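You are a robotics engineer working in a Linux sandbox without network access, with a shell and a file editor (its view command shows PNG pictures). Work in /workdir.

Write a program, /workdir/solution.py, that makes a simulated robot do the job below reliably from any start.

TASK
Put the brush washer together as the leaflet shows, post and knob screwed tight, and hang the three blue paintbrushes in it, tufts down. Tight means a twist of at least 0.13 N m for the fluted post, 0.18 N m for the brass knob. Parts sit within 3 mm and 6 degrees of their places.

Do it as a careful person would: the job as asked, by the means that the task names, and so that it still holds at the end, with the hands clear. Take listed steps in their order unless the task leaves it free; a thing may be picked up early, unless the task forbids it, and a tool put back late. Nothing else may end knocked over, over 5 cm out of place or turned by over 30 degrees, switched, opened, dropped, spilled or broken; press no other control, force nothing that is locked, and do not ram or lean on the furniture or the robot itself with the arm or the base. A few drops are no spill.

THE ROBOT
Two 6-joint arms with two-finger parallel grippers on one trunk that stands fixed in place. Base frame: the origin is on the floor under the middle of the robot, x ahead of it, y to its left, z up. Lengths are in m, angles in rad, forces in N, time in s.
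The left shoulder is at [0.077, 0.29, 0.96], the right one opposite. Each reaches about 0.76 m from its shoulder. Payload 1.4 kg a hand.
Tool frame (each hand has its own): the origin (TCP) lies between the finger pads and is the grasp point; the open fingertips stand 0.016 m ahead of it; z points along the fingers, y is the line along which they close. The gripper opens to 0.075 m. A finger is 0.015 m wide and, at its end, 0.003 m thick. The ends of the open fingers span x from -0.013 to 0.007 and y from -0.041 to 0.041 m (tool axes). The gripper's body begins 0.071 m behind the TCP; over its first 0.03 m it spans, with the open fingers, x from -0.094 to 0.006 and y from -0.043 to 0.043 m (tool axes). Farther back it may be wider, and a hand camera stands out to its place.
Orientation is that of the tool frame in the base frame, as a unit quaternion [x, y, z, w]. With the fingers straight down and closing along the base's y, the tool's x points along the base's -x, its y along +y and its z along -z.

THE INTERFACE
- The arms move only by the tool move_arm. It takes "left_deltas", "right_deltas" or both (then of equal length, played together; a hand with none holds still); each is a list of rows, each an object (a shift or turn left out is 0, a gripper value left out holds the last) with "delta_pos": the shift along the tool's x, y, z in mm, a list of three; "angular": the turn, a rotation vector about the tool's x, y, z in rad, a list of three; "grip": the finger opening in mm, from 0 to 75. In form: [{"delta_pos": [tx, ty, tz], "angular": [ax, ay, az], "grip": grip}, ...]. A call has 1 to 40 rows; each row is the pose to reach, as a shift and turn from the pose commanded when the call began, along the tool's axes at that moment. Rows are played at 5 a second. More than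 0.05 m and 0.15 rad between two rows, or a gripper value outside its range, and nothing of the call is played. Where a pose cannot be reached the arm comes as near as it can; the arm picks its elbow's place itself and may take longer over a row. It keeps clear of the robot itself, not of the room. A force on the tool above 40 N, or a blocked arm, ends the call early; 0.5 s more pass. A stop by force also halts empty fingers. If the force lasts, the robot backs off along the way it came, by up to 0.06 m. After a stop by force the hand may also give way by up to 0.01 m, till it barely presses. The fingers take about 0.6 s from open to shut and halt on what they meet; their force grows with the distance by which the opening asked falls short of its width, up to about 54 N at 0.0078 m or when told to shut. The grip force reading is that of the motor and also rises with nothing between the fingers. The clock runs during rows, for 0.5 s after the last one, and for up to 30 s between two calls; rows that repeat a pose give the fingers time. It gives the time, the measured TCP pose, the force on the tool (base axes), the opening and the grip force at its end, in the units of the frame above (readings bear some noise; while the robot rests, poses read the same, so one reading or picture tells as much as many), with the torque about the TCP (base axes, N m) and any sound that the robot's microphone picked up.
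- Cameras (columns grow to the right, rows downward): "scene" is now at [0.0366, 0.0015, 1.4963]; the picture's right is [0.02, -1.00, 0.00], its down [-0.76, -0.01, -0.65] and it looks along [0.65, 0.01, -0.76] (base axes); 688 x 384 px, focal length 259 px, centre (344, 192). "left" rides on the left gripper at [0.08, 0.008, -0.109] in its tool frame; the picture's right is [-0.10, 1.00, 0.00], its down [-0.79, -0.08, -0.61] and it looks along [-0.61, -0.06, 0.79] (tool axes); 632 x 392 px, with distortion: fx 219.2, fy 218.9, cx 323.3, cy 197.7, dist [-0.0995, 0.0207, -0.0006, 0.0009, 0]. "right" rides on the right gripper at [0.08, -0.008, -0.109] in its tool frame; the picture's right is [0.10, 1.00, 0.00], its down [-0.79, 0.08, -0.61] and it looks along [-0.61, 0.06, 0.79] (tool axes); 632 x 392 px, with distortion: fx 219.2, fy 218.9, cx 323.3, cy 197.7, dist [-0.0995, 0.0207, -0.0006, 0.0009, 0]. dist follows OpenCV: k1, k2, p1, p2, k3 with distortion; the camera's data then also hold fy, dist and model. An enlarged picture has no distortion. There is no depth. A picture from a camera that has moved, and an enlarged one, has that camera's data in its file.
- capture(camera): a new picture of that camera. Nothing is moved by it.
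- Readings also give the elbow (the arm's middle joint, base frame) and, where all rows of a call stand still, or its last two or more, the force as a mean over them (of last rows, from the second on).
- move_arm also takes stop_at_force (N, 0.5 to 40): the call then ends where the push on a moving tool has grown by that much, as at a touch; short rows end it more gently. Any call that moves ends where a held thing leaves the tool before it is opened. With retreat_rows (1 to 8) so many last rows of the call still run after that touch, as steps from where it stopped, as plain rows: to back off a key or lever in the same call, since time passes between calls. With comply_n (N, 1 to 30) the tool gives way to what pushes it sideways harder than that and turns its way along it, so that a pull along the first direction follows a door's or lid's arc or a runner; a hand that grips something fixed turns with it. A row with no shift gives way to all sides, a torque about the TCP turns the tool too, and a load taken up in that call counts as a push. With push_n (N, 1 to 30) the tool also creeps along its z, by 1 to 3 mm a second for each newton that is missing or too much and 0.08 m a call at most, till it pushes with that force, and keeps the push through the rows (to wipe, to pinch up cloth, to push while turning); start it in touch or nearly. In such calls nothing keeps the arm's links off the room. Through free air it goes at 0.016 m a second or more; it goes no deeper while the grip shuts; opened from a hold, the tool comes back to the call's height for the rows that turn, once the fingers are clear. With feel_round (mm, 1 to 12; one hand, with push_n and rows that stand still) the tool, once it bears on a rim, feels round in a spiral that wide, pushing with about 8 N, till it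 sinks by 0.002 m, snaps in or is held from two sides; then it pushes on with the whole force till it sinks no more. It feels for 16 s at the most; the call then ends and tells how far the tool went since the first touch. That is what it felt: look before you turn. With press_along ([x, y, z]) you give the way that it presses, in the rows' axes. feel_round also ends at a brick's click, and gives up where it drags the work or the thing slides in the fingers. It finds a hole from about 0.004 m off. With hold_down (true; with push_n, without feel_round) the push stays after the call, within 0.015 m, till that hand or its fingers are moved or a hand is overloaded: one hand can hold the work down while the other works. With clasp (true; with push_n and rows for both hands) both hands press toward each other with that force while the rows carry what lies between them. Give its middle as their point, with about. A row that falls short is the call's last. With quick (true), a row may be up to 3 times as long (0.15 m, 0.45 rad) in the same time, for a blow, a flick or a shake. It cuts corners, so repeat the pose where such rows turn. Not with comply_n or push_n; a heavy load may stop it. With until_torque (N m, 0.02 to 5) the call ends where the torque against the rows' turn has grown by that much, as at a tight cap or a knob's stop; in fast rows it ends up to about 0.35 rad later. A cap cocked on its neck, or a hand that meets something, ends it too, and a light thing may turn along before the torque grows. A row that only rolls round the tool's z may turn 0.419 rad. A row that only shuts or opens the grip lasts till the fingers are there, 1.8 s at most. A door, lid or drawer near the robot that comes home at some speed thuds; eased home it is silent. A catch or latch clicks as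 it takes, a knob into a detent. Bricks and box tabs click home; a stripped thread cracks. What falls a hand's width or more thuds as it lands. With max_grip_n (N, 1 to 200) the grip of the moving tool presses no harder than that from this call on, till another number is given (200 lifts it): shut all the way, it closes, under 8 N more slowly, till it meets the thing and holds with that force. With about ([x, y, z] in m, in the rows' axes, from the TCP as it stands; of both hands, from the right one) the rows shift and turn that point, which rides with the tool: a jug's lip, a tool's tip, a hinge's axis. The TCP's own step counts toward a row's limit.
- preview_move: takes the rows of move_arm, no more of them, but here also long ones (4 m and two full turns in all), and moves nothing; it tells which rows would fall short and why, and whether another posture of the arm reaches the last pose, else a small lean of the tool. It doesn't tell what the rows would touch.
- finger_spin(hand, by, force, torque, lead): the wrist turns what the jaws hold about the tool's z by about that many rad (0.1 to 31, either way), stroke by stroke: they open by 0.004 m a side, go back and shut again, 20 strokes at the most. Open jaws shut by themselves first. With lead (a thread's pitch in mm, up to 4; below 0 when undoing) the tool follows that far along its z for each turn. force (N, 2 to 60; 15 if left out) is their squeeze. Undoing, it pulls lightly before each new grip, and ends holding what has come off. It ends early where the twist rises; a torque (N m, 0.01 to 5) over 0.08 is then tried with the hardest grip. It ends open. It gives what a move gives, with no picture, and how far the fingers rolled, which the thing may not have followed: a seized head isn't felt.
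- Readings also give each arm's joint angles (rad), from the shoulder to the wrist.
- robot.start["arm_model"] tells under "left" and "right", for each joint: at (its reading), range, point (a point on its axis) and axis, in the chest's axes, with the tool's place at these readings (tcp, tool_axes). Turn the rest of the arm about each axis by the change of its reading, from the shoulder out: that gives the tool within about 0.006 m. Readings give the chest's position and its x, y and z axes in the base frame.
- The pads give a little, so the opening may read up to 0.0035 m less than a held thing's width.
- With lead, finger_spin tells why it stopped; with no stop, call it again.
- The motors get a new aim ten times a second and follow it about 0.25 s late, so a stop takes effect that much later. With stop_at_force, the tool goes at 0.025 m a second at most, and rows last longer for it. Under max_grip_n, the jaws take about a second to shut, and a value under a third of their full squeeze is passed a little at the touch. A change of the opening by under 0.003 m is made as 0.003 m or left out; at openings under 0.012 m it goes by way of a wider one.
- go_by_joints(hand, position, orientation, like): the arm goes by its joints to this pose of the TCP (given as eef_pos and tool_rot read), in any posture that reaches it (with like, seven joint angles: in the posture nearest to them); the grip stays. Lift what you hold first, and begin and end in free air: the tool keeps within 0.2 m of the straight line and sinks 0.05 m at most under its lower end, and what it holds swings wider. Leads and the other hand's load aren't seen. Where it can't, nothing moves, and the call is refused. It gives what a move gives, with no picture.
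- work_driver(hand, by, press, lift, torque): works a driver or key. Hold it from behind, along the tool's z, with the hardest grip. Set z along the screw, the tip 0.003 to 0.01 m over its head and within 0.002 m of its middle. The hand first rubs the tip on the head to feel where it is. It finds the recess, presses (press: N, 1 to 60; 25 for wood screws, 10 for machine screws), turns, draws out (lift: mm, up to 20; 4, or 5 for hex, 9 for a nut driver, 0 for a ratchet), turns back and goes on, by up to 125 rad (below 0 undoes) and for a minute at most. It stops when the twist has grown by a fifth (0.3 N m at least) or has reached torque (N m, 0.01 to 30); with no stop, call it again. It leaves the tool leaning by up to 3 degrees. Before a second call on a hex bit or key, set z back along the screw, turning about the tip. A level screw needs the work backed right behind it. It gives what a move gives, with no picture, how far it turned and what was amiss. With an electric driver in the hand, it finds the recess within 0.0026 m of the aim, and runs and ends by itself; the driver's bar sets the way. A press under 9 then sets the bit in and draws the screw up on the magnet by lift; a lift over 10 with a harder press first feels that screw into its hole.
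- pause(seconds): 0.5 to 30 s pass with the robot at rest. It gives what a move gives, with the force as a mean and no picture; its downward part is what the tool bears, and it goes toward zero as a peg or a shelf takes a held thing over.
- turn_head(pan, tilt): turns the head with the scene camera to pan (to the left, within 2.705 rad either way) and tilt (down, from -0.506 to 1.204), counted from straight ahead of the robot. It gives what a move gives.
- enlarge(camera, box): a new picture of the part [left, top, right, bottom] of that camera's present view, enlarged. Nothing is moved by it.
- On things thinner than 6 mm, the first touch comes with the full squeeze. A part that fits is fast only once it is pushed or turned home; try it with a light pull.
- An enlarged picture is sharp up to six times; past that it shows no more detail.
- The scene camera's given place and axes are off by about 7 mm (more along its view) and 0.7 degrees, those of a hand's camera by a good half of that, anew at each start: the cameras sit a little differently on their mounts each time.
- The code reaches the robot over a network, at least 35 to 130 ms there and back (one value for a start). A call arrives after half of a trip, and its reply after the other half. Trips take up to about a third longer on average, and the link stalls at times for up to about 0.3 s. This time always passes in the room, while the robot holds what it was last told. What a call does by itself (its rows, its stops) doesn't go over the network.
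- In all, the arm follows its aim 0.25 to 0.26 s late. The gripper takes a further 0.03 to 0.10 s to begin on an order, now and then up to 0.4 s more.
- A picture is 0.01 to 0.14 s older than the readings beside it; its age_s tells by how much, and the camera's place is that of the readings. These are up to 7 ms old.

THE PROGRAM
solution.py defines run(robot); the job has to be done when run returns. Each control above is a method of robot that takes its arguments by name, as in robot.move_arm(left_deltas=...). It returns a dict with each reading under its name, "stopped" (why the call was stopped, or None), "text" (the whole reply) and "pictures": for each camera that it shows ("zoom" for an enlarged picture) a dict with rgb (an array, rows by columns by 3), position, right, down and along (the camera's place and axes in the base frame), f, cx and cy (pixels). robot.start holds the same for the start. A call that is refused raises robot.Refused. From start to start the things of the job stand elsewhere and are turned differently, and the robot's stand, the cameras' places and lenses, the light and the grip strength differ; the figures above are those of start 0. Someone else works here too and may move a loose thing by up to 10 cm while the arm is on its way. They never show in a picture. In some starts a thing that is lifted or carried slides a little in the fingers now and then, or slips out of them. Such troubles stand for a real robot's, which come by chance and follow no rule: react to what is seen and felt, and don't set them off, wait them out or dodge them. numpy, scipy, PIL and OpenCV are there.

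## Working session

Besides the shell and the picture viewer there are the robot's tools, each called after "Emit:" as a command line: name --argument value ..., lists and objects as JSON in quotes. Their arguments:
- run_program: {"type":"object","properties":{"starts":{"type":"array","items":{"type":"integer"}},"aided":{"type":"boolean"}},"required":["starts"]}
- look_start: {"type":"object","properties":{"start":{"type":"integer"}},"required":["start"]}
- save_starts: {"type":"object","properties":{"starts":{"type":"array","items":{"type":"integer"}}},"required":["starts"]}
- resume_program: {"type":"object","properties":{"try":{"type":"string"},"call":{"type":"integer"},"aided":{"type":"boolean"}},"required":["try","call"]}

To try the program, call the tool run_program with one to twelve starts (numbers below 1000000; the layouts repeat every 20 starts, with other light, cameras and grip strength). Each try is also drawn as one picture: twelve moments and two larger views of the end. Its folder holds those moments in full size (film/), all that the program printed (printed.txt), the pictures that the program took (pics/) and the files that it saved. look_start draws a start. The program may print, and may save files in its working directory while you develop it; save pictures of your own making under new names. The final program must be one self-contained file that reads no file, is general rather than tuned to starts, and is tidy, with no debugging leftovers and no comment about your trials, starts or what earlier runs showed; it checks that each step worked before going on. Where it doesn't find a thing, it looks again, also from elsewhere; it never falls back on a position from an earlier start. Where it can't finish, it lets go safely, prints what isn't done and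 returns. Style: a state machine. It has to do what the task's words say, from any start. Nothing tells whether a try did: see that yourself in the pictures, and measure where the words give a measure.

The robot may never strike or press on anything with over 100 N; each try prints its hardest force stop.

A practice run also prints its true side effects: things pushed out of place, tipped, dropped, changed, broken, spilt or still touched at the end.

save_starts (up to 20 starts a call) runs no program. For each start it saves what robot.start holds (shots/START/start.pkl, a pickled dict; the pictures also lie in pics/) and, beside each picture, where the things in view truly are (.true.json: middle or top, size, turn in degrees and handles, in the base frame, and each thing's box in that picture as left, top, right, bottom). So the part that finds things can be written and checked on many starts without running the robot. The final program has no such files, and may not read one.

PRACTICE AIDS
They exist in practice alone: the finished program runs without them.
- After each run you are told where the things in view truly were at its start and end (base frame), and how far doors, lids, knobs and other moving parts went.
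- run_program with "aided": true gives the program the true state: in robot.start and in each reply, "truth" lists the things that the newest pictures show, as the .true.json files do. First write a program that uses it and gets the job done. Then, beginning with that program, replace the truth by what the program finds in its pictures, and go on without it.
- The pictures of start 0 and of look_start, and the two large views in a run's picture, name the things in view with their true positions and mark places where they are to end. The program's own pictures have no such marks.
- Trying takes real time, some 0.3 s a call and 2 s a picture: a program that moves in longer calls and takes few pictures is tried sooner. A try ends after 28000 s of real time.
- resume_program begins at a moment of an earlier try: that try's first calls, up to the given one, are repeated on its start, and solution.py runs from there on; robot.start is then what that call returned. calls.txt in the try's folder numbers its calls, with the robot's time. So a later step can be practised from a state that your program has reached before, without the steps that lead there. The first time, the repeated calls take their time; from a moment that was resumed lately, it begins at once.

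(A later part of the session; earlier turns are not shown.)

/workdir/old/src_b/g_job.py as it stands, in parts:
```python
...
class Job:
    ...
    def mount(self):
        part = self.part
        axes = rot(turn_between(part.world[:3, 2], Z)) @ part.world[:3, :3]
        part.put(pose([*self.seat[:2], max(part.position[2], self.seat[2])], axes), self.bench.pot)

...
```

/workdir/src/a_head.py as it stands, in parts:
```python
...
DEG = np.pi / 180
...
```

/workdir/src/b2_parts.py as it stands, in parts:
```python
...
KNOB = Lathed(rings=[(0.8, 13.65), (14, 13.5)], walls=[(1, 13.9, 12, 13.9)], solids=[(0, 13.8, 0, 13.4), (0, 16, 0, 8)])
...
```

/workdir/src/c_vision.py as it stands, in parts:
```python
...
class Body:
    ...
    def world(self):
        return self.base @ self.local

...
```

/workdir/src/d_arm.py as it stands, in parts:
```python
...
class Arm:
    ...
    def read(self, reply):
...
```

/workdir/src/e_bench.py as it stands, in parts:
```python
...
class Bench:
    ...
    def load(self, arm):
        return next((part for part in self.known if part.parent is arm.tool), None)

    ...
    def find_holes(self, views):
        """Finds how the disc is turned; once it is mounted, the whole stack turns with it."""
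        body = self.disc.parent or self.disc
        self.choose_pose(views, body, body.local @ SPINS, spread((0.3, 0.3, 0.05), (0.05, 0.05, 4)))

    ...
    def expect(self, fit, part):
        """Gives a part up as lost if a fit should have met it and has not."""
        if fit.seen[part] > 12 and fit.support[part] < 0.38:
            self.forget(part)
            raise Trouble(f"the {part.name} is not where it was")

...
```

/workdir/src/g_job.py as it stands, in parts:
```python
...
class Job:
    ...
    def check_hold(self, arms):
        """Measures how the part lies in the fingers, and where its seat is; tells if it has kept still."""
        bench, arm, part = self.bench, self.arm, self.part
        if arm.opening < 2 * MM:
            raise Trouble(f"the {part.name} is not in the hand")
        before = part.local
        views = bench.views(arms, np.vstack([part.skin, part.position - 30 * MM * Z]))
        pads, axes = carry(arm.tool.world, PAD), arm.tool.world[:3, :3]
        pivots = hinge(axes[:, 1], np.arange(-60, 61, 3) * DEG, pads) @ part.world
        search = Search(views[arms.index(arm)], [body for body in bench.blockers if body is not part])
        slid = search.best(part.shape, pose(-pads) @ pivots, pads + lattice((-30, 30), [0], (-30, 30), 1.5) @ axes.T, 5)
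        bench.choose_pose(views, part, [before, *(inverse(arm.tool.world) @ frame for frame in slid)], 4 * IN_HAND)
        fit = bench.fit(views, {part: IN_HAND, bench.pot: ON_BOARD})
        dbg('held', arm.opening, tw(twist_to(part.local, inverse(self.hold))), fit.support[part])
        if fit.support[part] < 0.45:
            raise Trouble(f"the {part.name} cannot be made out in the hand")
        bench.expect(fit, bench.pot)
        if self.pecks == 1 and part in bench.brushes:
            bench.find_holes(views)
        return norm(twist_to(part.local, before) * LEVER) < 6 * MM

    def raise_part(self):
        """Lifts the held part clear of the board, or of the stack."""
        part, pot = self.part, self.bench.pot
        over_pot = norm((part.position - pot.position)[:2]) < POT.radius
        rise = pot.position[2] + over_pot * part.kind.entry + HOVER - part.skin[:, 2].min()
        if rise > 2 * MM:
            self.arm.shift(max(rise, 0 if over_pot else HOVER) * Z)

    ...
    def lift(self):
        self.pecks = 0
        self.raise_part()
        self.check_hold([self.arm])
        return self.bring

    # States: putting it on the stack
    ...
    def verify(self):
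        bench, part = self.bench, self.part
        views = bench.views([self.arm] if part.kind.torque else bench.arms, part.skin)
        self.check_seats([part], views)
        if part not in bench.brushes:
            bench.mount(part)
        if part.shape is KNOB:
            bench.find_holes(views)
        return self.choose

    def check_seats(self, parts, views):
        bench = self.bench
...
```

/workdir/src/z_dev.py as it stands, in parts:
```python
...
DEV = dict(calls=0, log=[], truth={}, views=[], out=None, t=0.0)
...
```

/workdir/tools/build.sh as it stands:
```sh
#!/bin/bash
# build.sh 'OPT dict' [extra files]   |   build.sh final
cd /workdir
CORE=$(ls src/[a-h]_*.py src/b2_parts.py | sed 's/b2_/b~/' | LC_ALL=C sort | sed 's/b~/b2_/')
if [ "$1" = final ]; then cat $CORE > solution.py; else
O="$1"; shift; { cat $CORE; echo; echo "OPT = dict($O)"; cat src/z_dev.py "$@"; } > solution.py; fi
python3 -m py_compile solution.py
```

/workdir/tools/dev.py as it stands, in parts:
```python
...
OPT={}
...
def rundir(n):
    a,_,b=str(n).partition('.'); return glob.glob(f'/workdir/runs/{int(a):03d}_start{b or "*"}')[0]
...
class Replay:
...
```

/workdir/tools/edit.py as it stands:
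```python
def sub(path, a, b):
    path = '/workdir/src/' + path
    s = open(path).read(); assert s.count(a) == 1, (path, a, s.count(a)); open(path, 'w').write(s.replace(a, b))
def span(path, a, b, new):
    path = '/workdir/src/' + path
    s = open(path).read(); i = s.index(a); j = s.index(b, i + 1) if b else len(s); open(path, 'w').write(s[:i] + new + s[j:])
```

View /workdir/v/a.png

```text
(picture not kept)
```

```bash
cd /workdir; cat > /tmp/e.py <<'E'
exec(open('/workdir/tools/edit.py').read())
sub('g_job.py','''        if part.shape is KNOB:
            bench.find_holes(views)
        self.check_seats([part], views)
        return self.choose
''','''        self.check_seats([part], views)
        if part not in bench.brushes:
            bench.mount(part)
        if part.shape is KNOB:
            bench.find_holes(views)
        return self.choose
''')
sub('g_job.py','''        bench.expect(fit, bench.pot)
''','''        bench.expect(fit, bench.pot)
        if self.pecks == 1 and part in bench.brushes:
            bench.find_holes(views)
''')
sub('g_job.py','''        self.raise_part()
        self.check_hold([self.arm])
        self.pecks = 0
''','''        self.pecks = 0
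        self.raise_part()
        self.check_hold([self.arm])
''')
E
python3 /tmp/e.py; tools/build.sh ""; cat > /tmp/q.py <<'E'
exec(open('/workdir/tools/dev.py').read())
OPT['fits']=0; os.chdir('/tmp'); os.makedirs('st',exist_ok=True)
def go(n,state,idx,fn):
    d=rundir(n); f=sorted(glob.glob(d+f'/st/*{state}.pkl'))[idx]; k=int(os.path.basename(f)[:4])
    R=Replay(n,k); job=load(f,R); b=job.bench; DEV['out']=io.StringIO()
    for p in b.parts[:4]:
        if p.parent is b.pot: b.mount(p)
    fn(job,R)
    tr=[t for _,_,r in R.log[:R.at+1] if isinstance(r,dict) for t in r.get('truth') or [] if t['name'].endswith('disc')][-1]
    yaw=np.arctan2(b.disc.world[1,0],b.disc.world[0,0])/DEG; l=[x for x in DEV['out'].getvalue().split('\n') if 'choose pot' in x][-1]
    print(n,'err',round((yaw-tr['yaw']+90+60)%120-60,1),' '.join(x.split('/')[0] for x in l.split()[4:16]),flush=True)
for d in sorted(glob.glob('/workdir/runs/023*')): go('23.'+d.split('start')[1],'verify',3,lambda job,R: job.verify())
def peck(job,R):
    while R.log[R.at+1][0]!='capture':
        R.at+=1; job.arm.read(R.log[R.at][2])
    job.pecks=1; job.check_hold(job.bench.arms)
for i in (4,5,40): go('23.55','lower',i,peck)
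go('23.39','lower',-1,peck); go('23.20','lower',-2,peck)
E
time python3 /tmp/q.py
```

```text
23.20 err 0.7 122 114 105 99 93 87 80 83 83 96 98 97
23.23 err -0.4 176 171 167 160 156 148 143 139 139 136 178 175
23.24 err -0.4 152 150 147 144 143 143 142 141 145 143 188 184
23.28 err 0.3 136 133 132 134 134 135 133 134 133 160 161 160
23.29 err 0.4 182 179 176 178 176 179 177 176 177 179 213 213
23.32 err 0.0 152 147 147 151 145 148 147 146 147 147 189 189
23.34 err -1.3 99 93 92 90 89 82 85 80 78 81 93 94
23.37 err 0.5 204 202 200 199 197 198 190 188 183 179 214 211
23.38 err -0.3 132 127 127 128 125 124 127 124 132 168 167 166
23.39 err 0.2 153 144 145 143 145 144 146 141 136 139 191 191
23.51 err -0.7 121 111 103 111 115 119 116 116 115 115 144 143
23.55 err 0.1 195 194 188 186 187 187 189 191 196 216 217 217
23.55 err 0.7 238 271 271 270 232 216 219 226 220 226 226 233
23.55 err 0.8 239 274 274 271 228 221 224 226 222 222 227 235
23.55 err 0.4 222 247 246 221 221 223 225 226 224 225 224 220
23.39 err 1.7 548 547 392 372 370 333 366 371 369 390 381 528
23.20 err 0.6 524 522 515 422 405 395 387 394 393 377 377 373
real	2m8.049s
user	3m15.626s
sys	0m1.224s
```

```bash
cd /workdir && wc -l src/*.py && cat tools/build.sh && cat src/a_head.py src/g_job.py
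```

```text
   107 src/a_head.py
    76 src/b2_parts.py
   115 src/b_shapes.py
   271 src/c_vision.py
   216 src/d_arm.py
    37 src/e1.py
    45 src/e2.py
    43 src/e3.py
   262 src/e_bench.py
    65 src/explib.py
   195 src/f_plan.py
   415 src/g_job.py
    26 src/x1.py
    20 src/x2.py
    18 src/x3.py
     5 src/x4.py
    13 src/x5.py
    17 src/x6.py
    21 src/y_stub.py
    80 src/z_dev.py
  2047 total
#!/bin/bash
# build.sh 'OPT dict' [extra files]   |   build.sh final
cd /workdir
CORE=$(ls src/[a-h]_*.py src/b2_parts.py | sed 's/b2_/b~/' | LC_ALL=C sort | sed 's/b~/b2_/')
if [ "$1" = final ]; then cat $CORE > solution.py; else
O="$1"; shift; { cat $CORE; echo; echo "OPT = dict($O)"; cat src/z_dev.py "$@"; } > solution.py; fi
python3 -m py_compile solution.py
import collections
import contextlib
import itertools

import cv2
import numpy as np
from scipy.linalg import block_diag
from scipy.spatial import ConvexHull
from scipy.spatial.distance import cdist
from scipy.spatial.transform import Rotation

MM = 0.001
DEG = np.pi / 180
X, Y, Z = np.eye(3)


class Trouble(Exception):
    """A step has not gone as it should."""


# ---------------------------------------------------------------------------------------------
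# Poses (4 x 4 matrices) and twists (shift and rotation vector about a pose's own origin)
# ---------------------------------------------------------------------------------------------

def rot(vector):
    return cv2.Rodrigues(np.asarray(vector, float))[0]


def rotvec(matrix):
    return Rotation.from_matrix(matrix).as_rotvec()


def pose(position=(0, 0, 0), axes=np.eye(3)):
    """One pose, or one for each of many positions."""
    out = np.zeros((*np.shape(position)[:-1], 4, 4))
    out[..., :3, :3], out[..., :3, 3], out[..., 3, 3] = axes, position, 1
    return out


def inverse(frame):
    return pose(-frame[:3, :3].T @ frame[:3, 3], frame[:3, :3].T)


def carry(frame, points):
    return np.asarray(points, float) @ frame[:3, :3].T + frame[:3, 3]


def shifted(frame, shift):
    return pose(frame[:3, 3] + shift, frame[:3, :3])


def twisted(frame, twist):
    return pose(frame[:3, 3] + twist[:3], rot(twist[3:]) @ frame[:3, :3])


def twist_to(goal, frame):
    return np.r_[goal[:3, 3] - frame[:3, 3], rotvec(goal[:3, :3] @ frame[:3, :3].T)]


def swung(frame, point, vector):
    """The pose turned by a rotation vector about a point."""
    return pose(point, rot(vector)) @ shifted(frame, -np.asarray(point))


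def norm(vector):
    return np.linalg.norm(vector, axis=-1)


def unit(vector):
    return vector / (norm(vector)[..., None] + 1e-12)


def turn_between(start, end):
    """The shortest rotation vector that takes one direction to another."""
    axis = np.cross(start, end)
    return unit(axis) * np.arctan2(norm(axis), start @ end)


def slant(frame):
    """The angle between a pose's z and the vertical."""
    return np.arccos(np.clip(frame[2, 2], -1, 1))


def spread(shift, turn):
    """A twist covariance from standard deviations in mm and degrees (one number or three each)."""
    return np.diag(np.r_[np.ones(3) * shift * MM, np.ones(3) * turn * DEG] ** 2 + 1e-12)


def hinge(axis, angles, point=np.zeros(3)):
    """Poses that turn space about a line, one for each angle."""
    cross = np.cross(np.eye(3), axis)
    angles = np.asarray(angles, float)[..., None, None]
    out = np.tile(np.eye(4), angles.shape)
    out[..., :3, :3] += np.sin(angles) * cross + (1 - np.cos(angles)) * (cross @ cross)
    out[..., :3, 3] = point - out[..., :3, :3] @ point
    return out


def angle_about(axis, start, end):
    along = (start @ axis) * (end @ axis)
    return np.arctan2(np.cross(start, end) @ axis, (start * end).sum(-1) - along)


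def carry_each(frames, points):
    return points @ np.swapaxes(frames[..., :3, :3], -1, -2) + frames[..., None, :3, 3]


# ---------------------------------------------------------------------------------------------
# The job, as a state machine: each state does one step, checks it and names the next state
# ---------------------------------------------------------------------------------------------

STATES = """survey search choose plan approach grasp lift bring align lower engage take_over screw tighten release verify inspect put_down recover give_up""".split()
IN_HAND = spread((1, 0.7, 1), (0.7, 1.5, 0.7))
PECKS = MM * np.vstack([np.zeros((2, 2)), around(1.3, 5), around(2.4, 7)])
LOOK_SPOTS = [(90, 60, 50), (90, -60, 50), (0, 220, 70), (0, -220, 70)]
FIRM_TORQUE = 0.33
TORQUE_MARGIN = 0.1
MOST_SETBACKS = 14
MOST_STROKES = 40


class Job:
    def __init__(self, robot):
        self.bench = Bench(robot)
        self.planner = Planner(self.bench)
        self.mishaps = Trouble, robot.Refused
        self.part, self.arm, self.surveyed = None, self.bench.arms[0], False
        self.hold = self.goal = self.sweep = None
        self.setbacks = self.fumbles = self.pecks = self.strokes = 0

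    def run(self, state):
        while state:
            try:
                state = state()
            except self.mishaps as mishap:
                print(f"Setback: {mishap}")
                self.setbacks += 1
                state = self.recover if self.setbacks < MOST_SETBACKS else self.give_up

    # Steps that several states share

    @property
    def helper(self):
        return self.bench.other(self.arm)

    @property
    def height(self):
        return self.part.position[2] - self.bench.pot.position[2]

    def travel(self, arm, joints):
        if norm(joints - arm.joints) > 0.03:
            arm.follow(self.planner.route(arm, joints))

    def park(self):
        for arm in (self.helper, self.arm):
            self.travel(arm, arm.parked)

    def look_at(self, spot, rival=None):
        """Brings the nearest free hand to where it looks at a spot across another camera's line of sight."""
        bench = self.bench
        arm = min((arm for arm in bench.arms if not bench.load(arm)), key=lambda arm: norm(arm.shoulder - spot))
        self.travel(bench.other(arm), bench.other(arm).parked)
        self.travel(arm, self.planner.lookout(arm, spot, (rival or bench.head).position))
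        return arm

    def locate(self, part, view):
        """Searches a view for a part and makes sure of it from another side; tells if it was found."""
        if not self.bench.find(part, view):
            return False
        dbg('FOUND', part.name, carry(part.world, part.shape.height / 2 * Z) / MM, part.world[:3, 2], T(part.name))
        view.camera = Body(view.camera.world)
        if part is self.bench.pot:
            return True
        good = self.bench.pin_down(part, view, self.look_at(part.skin.mean(0) + 50 * MM * Z, view.camera))
        dbg('PINNED', good, carry(part.world, part.shape.height / 2 * Z) / MM, part.world[:3, 2], T(part.name))
        return good

    def tool_for(self, height, aside=(0, 0)):
        """The tool's pose that has the held part upright over its seat, with its foot at a height."""
        seat = self.bench.seat_near(self.part, self.goal[:3, 3])
        return pose(seat + [*aside, height - self.part.kind.seat], self.goal[:3, :3]) @ inverse(self.part.local)

    def check_hold(self, arms):
        """Measures how the part lies in the fingers, and where its seat is; tells if it has kept still."""
        bench, arm, part = self.bench, self.arm, self.part
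        if arm.opening < 2 * MM:
            raise Trouble(f"the {part.name} is not in the hand")
        before = part.local
        views = bench.views(arms, np.vstack([part.skin, part.position - 30 * MM * Z]))
        pads, axes = carry(arm.tool.world, PAD), arm.tool.world[:3, :3]
        pivots = hinge(axes[:, 1], np.arange(-60, 61, 3) * DEG, pads) @ part.world
        search = Search(views[arms.index(arm)], [body for body in bench.blockers if body is not part])
        slid = search.best(part.shape, pose(-pads) @ pivots, pads + lattice((-30, 30), [0], (-30, 30), 1.5) @ axes.T, 5)
        bench.choose_pose(views, part, [before, *(inverse(arm.tool.world) @ frame for frame in slid)], 4 * IN_HAND)
        fit = bench.fit(views, {part: IN_HAND, bench.pot: ON_BOARD})
        dbg('held', arm.opening, tw(twist_to(part.local, inverse(self.hold))), fit.support[part])
        if fit.support[part] < 0.45:
            raise Trouble(f"the {part.name} cannot be made out in the hand")
        bench.expect(fit, bench.pot)
        if self.pecks == 1 and part in bench.brushes:
            bench.find_holes(views)
        return norm(twist_to(part.local, before) * LEVER) < 6 * MM

    def raise_part(self):
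        """Lifts the held part clear of the board, or of the stack."""
        part, pot = self.part, self.bench.pot
        over_pot = norm((part.position - pot.position)[:2]) < POT.radius
        rise = pot.position[2] + over_pot * part.kind.entry + HOVER - part.skin[:, 2].min()
        if rise > 2 * MM:
            self.arm.shift(max(rise, 0 if over_pot else HOVER) * Z)

    def grip_part(self, force):
        self.arm.grip(0, force)
        dbg('gripped', self.arm.opening, self.arm.force)
        if abs(self.arm.opening + MM - self.part.kind.width) > 4 * MM:
            raise Trouble(f"the fingers have missed the {self.part.name}")

    def let_go(self):
        self.arm.steer(self.arm.reading)
        self.arm.grip(self.part.kind.width + 12 * MM)

    def withdraw(self):
        self.arm.shift(self.planner.way_out(self.arm, self.arm.tool.world))

    def wind_back(self):
        """Turns the open hand back round the mounted part; returns the poses of the next stroke."""
        bench, arm, part = self.bench, self.arm, self.part
        postures = arm.joints_for(pose(part.position) @ self.sweep)
        arm.follow(postures[norm(postures - arm.joints).argmin()::-1])
        bench.measure([bench.glance(arm)], {part: ON_THREAD, bench.pot: ON_BOARD})
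        bench.mount(part)
        arm.settle(pose(part.position) @ self.sweep[0])
        return pose(part.position) @ self.sweep

    # States: finding things

    def survey(self):
        """Finds the board and the things on it, and lets each hand learn where it truly is."""
        bench = self.bench
        self.park()
        overview = next(filter(None, (bench.find_board(pan, tilt) for pan in (0, 0.3, -0.3) for tilt in (1.1, 0.9))), None)
        if overview is None:
            raise Trouble("the board is nowhere to be seen")
        for part in sorted(bench.missing, key=lambda part: part.shape is POST):
            bench.find(part, overview)
        bench.note_rests()
        for arm in bench.arms:
            for number, (y, yaw, lean) in enumerate(((0.3, -40, 15), (0.2, -90, 25), (0.15, 10, 5))):
                frame = pose([0.35, y * arm.outward, 0.95]) @ hinge(Z, yaw * DEG * arm.outward) @ hinge(Y, -lean * DEG)
                self.travel(arm, arm.joints_for(frame @ DOWN))
                if number == 0:
                    bench.calibrate_camera(arm)
                bench.glance(arm)
            self.travel(arm, arm.parked)
        self.surveyed = True
        return self.choose

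    def search(self):
        """Finds what has been lost or moved: from the head, else from the hands, all along the board."""
        bench = self.bench
        self.park()
        overview = bench.overview()
        bench.check_places(overview)
        while bench.missing:
            part = bench.missing[0]
            spots = carry(bench.board.world, np.array(LOOK_SPOTS) * MM)
            views = itertools.chain([overview], (bench.glance(self.look_at(spot)) for spot in spots))
            if not any(self.locate(part, view) for view in views):
                raise Trouble(f"the {part.name} is nowhere to be seen")
        return self.choose

    def choose(self):
        """Picks the next part in the leaflet's order, and goes on from where that part is."""
        bench = self.bench
        if bench.missing:
            return self.search
        if bench.load(self.arm):
            return self.lift if self.fumbles < 2 else self.put_down
        if all(part.done for part in bench.parts):
            return self.inspect
        self.part = next(part for part in bench.parts if not part.done)
        return self.take_over if self.part.parent is bench.pot else self.plan

    # States: taking a part

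    def plan(self):
        self.park()
        grasp = self.planner.grasp(self.part)
        dbg('plan', self.part.name, grasp.arm.side, grasp.ease, 'lean', np.arctan2(-grasp.hold[2, 0], -grasp.hold[2, 2]) / DEG)
        if grasp.ease <= 0:
            raise Trouble(f"the {self.part.name} cannot be taken as it lies")
        self.arm, self.hold = grasp.arm, grasp.hold
        self.arm.grip(grasp.opening)
        return self.approach

    def approach(self):
        bench, arm, part = self.bench, self.arm, self.part
        self.travel(arm, arm.joints_for(above(part, part.world @ self.hold)))
        bench.measure(bench.views([arm], part.skin), {part: AT_REST})
        return self.grasp

    def grasp(self):
        bench, arm, part = self.bench, self.arm, self.part
        arm.glide(shifted(part.world @ self.hold, 6 * MM * Z))
        bench.measure([bench.glance(arm)], {part: AT_REST})
        arm.glide(part.world @ self.hold, step=2 * MM)
        arm.settle(part.world @ self.hold)
        self.grip_part(30)
        part.put(arm.tool.world @ inverse(self.hold), arm.tool)
        self.fumbles = 0
        return self.lift

    def lift(self):
        self.pecks = 0
        self.raise_part()
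        self.check_hold([self.arm])
        return self.bring

    # States: putting it on the stack

    def bring(self):
        bench, arm, part = self.bench, self.arm, self.part
        self.travel(self.helper, self.helper.parked)
        ease, self.goal = self.planner.goal(arm, part, bench.seats(part)[0])
        dbg('goal', ease)
        if ease <= 0 or self.fumbles > 4:
            return self.put_down
        self.travel(arm, arm.joints_for(self.tool_for(part.kind.entry + HOVER)))
        spot, descent = part.position - 10 * MM * Z, self.height - part.kind.seat
        self.travel(self.helper, self.planner.lookout(self.helper, spot, arm.camera.position, descent))
        return self.align if self.check_hold(bench.arms) else self.slid()

    def slid(self):
        self.fumbles += 1
        self.raise_part()
        return self.bring

    def align(self):
        height = min(self.height + 6 * MM, self.part.kind.entry + 5 * MM)
        self.arm.glide(self.tool_for(max(self.height, height + 4 * MM)), step=3 * MM)
        self.arm.glide(self.tool_for(height), step=2 * MM)
        return self.lower if self.check_hold(self.bench.arms) else self.slid()

    def lower(self):
        """Lowers the part in small steps, keeping it over its seat, until something bears it."""
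        arm, part, kind = self.arm, self.part, self.part.kind
        unhindered = arm.lag[2]
        for _ in range(70):
            before = self.height
            miss = twist_to(self.tool_for(before, PECKS[self.pecks]) @ part.local, part.world)
            centred = norm(miss[:2]) < 0.7 * MM
            if before > kind.entry - 2 * MM:
                gain, drop = 0.7, 1.5 * MM if centred else 0.3 * MM
            else:
                gain, drop = 0 if centred else 0.4, 4 * MM
            arm.nudge(gain * miss - drop * np.r_[Z, 0, 0, 0], part.local[:3, 3])
            dbg('down', self.bench.off_seat(part) / MM, slant(part.world) / DEG, arm.force, tw(arm.lag))
            if self.height > kind.entry + 3 * MM:
                unhindered = arm.lag[2]
            borne = unhindered - arm.lag[2] > (5 if before - self.height < drop / 3 else 10) * MM
            if borne or self.height < kind.seat - 2 * MM or norm(arm.lag[:3]) > 18 * MM:
                break
        steady = self.check_hold(self.bench.arms)
        off = self.bench.off_seat(part)
        dbg('lowered', off / MM, slant(part.world) / DEG)
        if norm(off[:2]) < 4 * MM and self.height < (kind.entry - 2 * MM if kind.torque else kind.seat + 3 * MM):
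            return self.engage if kind.torque else self.release
        self.pecks += 1
        if self.pecks == len(PECKS):
            raise Trouble(f"the {part.name} does not go in")
        return self.align if steady else self.slid()

    def engage(self):
        """Gives the thread its first turn before the fingers let go."""
        arm, part = self.arm, self.part
        self.bench.mount(part)
        self.travel(self.helper, self.helper.parked)
        self.turn(self.planner.stroke(arm, part, [inverse(part.world) @ arm.tool.world], 1), press=3)
        self.withdraw()
        return self.take_over

    def turn(self, poses, press):
        """Turns the gripped part through some poses and lets go; tells if it ran freely."""
        arm, free = self.arm, True
        if len(poses):
            arm.glide(poses[0], press=press)
            commands = [arm.aim(frame, press) for frame in poses]
            free = arm.play([step for ends in zip(commands, commands[1:]) for step in between(*ends, 2)], until_torque=0.1)
        dbg('stroke', self.strokes, len(poses), self.height / MM, free, arm.moment, arm.force, T('pot'), T(self.part.name))
        self.let_go()
        return free

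    def take_over(self):
        """Brings the arm that can make the longest strokes round the mounted part."""
        bench, planner, part = self.bench, self.planner, self.part
        self.park()
        holds = np.array([hold_pose(part.kind, lean * DEG) for lean in (0, 10, 20, 30)])
        sweeps = {arm: planner.stroke(arm, part, holds, 36)[1:-1] for arm in (self.arm, self.helper)}
        arm = self.arm = max(sweeps, key=lambda arm: min(len(sweeps[arm]), 16))
        if len(sweeps[arm]) < 3:
            raise Trouble(f"no hand can turn the {part.name}")
        self.sweep, self.strokes = pose(-part.position) @ sweeps[arm], 0
        dbg('sweep', arm.side, len(self.sweep), np.arccos(-0.9999 * self.sweep[0][2, 2]) / DEG)
        middle = self.sweep[len(self.sweep) // 2]
        arm.grip(part.kind.width + 12 * MM)
        way = planner.way_out(arm, shifted(middle, part.position))
        self.travel(arm, arm.joints_for(shifted(middle, part.position + way)))
        bench.measure(bench.views([arm], part.skin), {part: ON_THREAD, bench.pot: ON_BOARD})
        bench.mount(part)
        arm.glide(shifted(middle, part.position + 2 * MM * Z))
        return self.screw

    def screw(self):
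        self.strokes += 1
        if self.strokes > MOST_STROKES:
            raise Trouble(f"the {self.part.name} does not screw down")
        poses = self.wind_back()
        self.grip_part(35)
        free = self.turn(poses, press=6)
        return self.screw if free or self.height > self.part.kind.seat + 3 * MM else self.tighten

    def tighten(self):
        """Turns slowly, pressing the pot onto the board, until the twist is well over what is asked."""
        arm, part = self.arm, self.part
        start = self.wind_back()[0]
        self.grip_part(200)
        torques, peak = [0.0, 0.0], 0.0
        for angle in np.arange(0, min(60, 10 * len(self.sweep) - 10), 1.5) * DEG:
            turned = swung(start, part.position, -angle * Z)
            arm.glide(turned, 3 * MM, press=20)
            torques.append(arm.moment[2])
            peak = max(peak, np.mean(torques[-3:]))
            if peak > FIRM_TORQUE:
                break
        dbg('tighten', self.height / MM, np.array(torques), arm.force, T('pot'), T(part.name))
        arm.glide(turned, 3 * MM)
        if peak > part.kind.torque + TORQUE_MARGIN:
            print(f"The {part.name} is tightened with {peak:.2f} N m.")
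            return self.release
        self.let_go()
        return self.screw

    def release(self):
        self.bench.mount(self.part)
        self.let_go()
        self.withdraw()
        return self.verify

    def verify(self):
        bench, part = self.bench, self.part
        views = bench.views([self.arm] if part.kind.torque else bench.arms, part.skin)
        self.check_seats([part], views)
        if part not in bench.brushes:
            bench.mount(part)
        if part.shape is KNOB:
            bench.find_holes(views)
        return self.choose

    def check_seats(self, parts, views):
        bench = self.bench
        loose = {part: ON_THREAD if part.kind.torque else ON_SEAT for part in parts}
        bench.measure(views, {**loose, bench.pot: ON_BOARD})
        for part in parts:
            dbg('seated', part.name, bench.off_seat(part) / MM, slant(part.world) / DEG, T('pot'), T(part.name))
            part.done = bench.seated(part)
            if not part.done:
                part.put(part.world, bench.pot if part.kind.torque else None)
                raise Trouble(f"the {part.name} does not sit right")

    def inspect(self):
        """Looks once more at the hung brushes, and takes the hands away."""
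        bench = self.bench
        focus = np.vstack([part.skin for part in bench.stack])
        views = bench.views([self.look_at(bench.disc.position + 20 * MM * Z)], focus)
        self.check_seats(bench.brushes, views + [bench.enlarge(bench.capture(bench.head), focus)])
        self.park()
        print("The brush washer is put together and the brushes hang in it.")

    # States: when something has gone wrong

    def put_down(self):
        """Lays the held part on the board, so that it can be taken anew."""
        bench, arm, part = self.bench, self.arm, self.part
        self.setbacks += 1
        place = self.planner.resting_place(arm, part)
        self.travel(arm, arm.joints_for(shifted(place, HOVER * Z)))
        bench.glance(arm)
        arm.glide(place, step=2 * MM)
        arm.settle(place)
        part.put(part.world)
        self.let_go()
        self.withdraw()
        return self.search if self.setbacks < MOST_SETBACKS else self.give_up

    def recover(self):
        """Eases the working arm and gets it clear; it keeps hold of what it still carries."""
        bench, arm = self.bench, self.arm
        arm.steer(arm.reading)
        if bench.load(arm) and arm.opening < 2 * MM:
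            bench.forget(self.part)
        if bench.load(arm):
            self.fumbles += 1
            self.raise_part()
        elif self.part:
            arm.grip(self.part.kind.width + 12 * MM)
            self.withdraw()
        return self.search if self.surveyed else self.survey

    def give_up(self):
        with contextlib.suppress(*self.mishaps):
            self.recover()
        with contextlib.suppress(*self.mishaps):
            if self.bench.load(self.arm):
                self.put_down()
        with contextlib.suppress(*self.mishaps):
            self.park()
        print("Not done:", ", ".join(part.name for part in self.bench.parts if not part.done) or "the last check")


def run(robot):
    job = Job(robot)
    job.run(job.survey)
```

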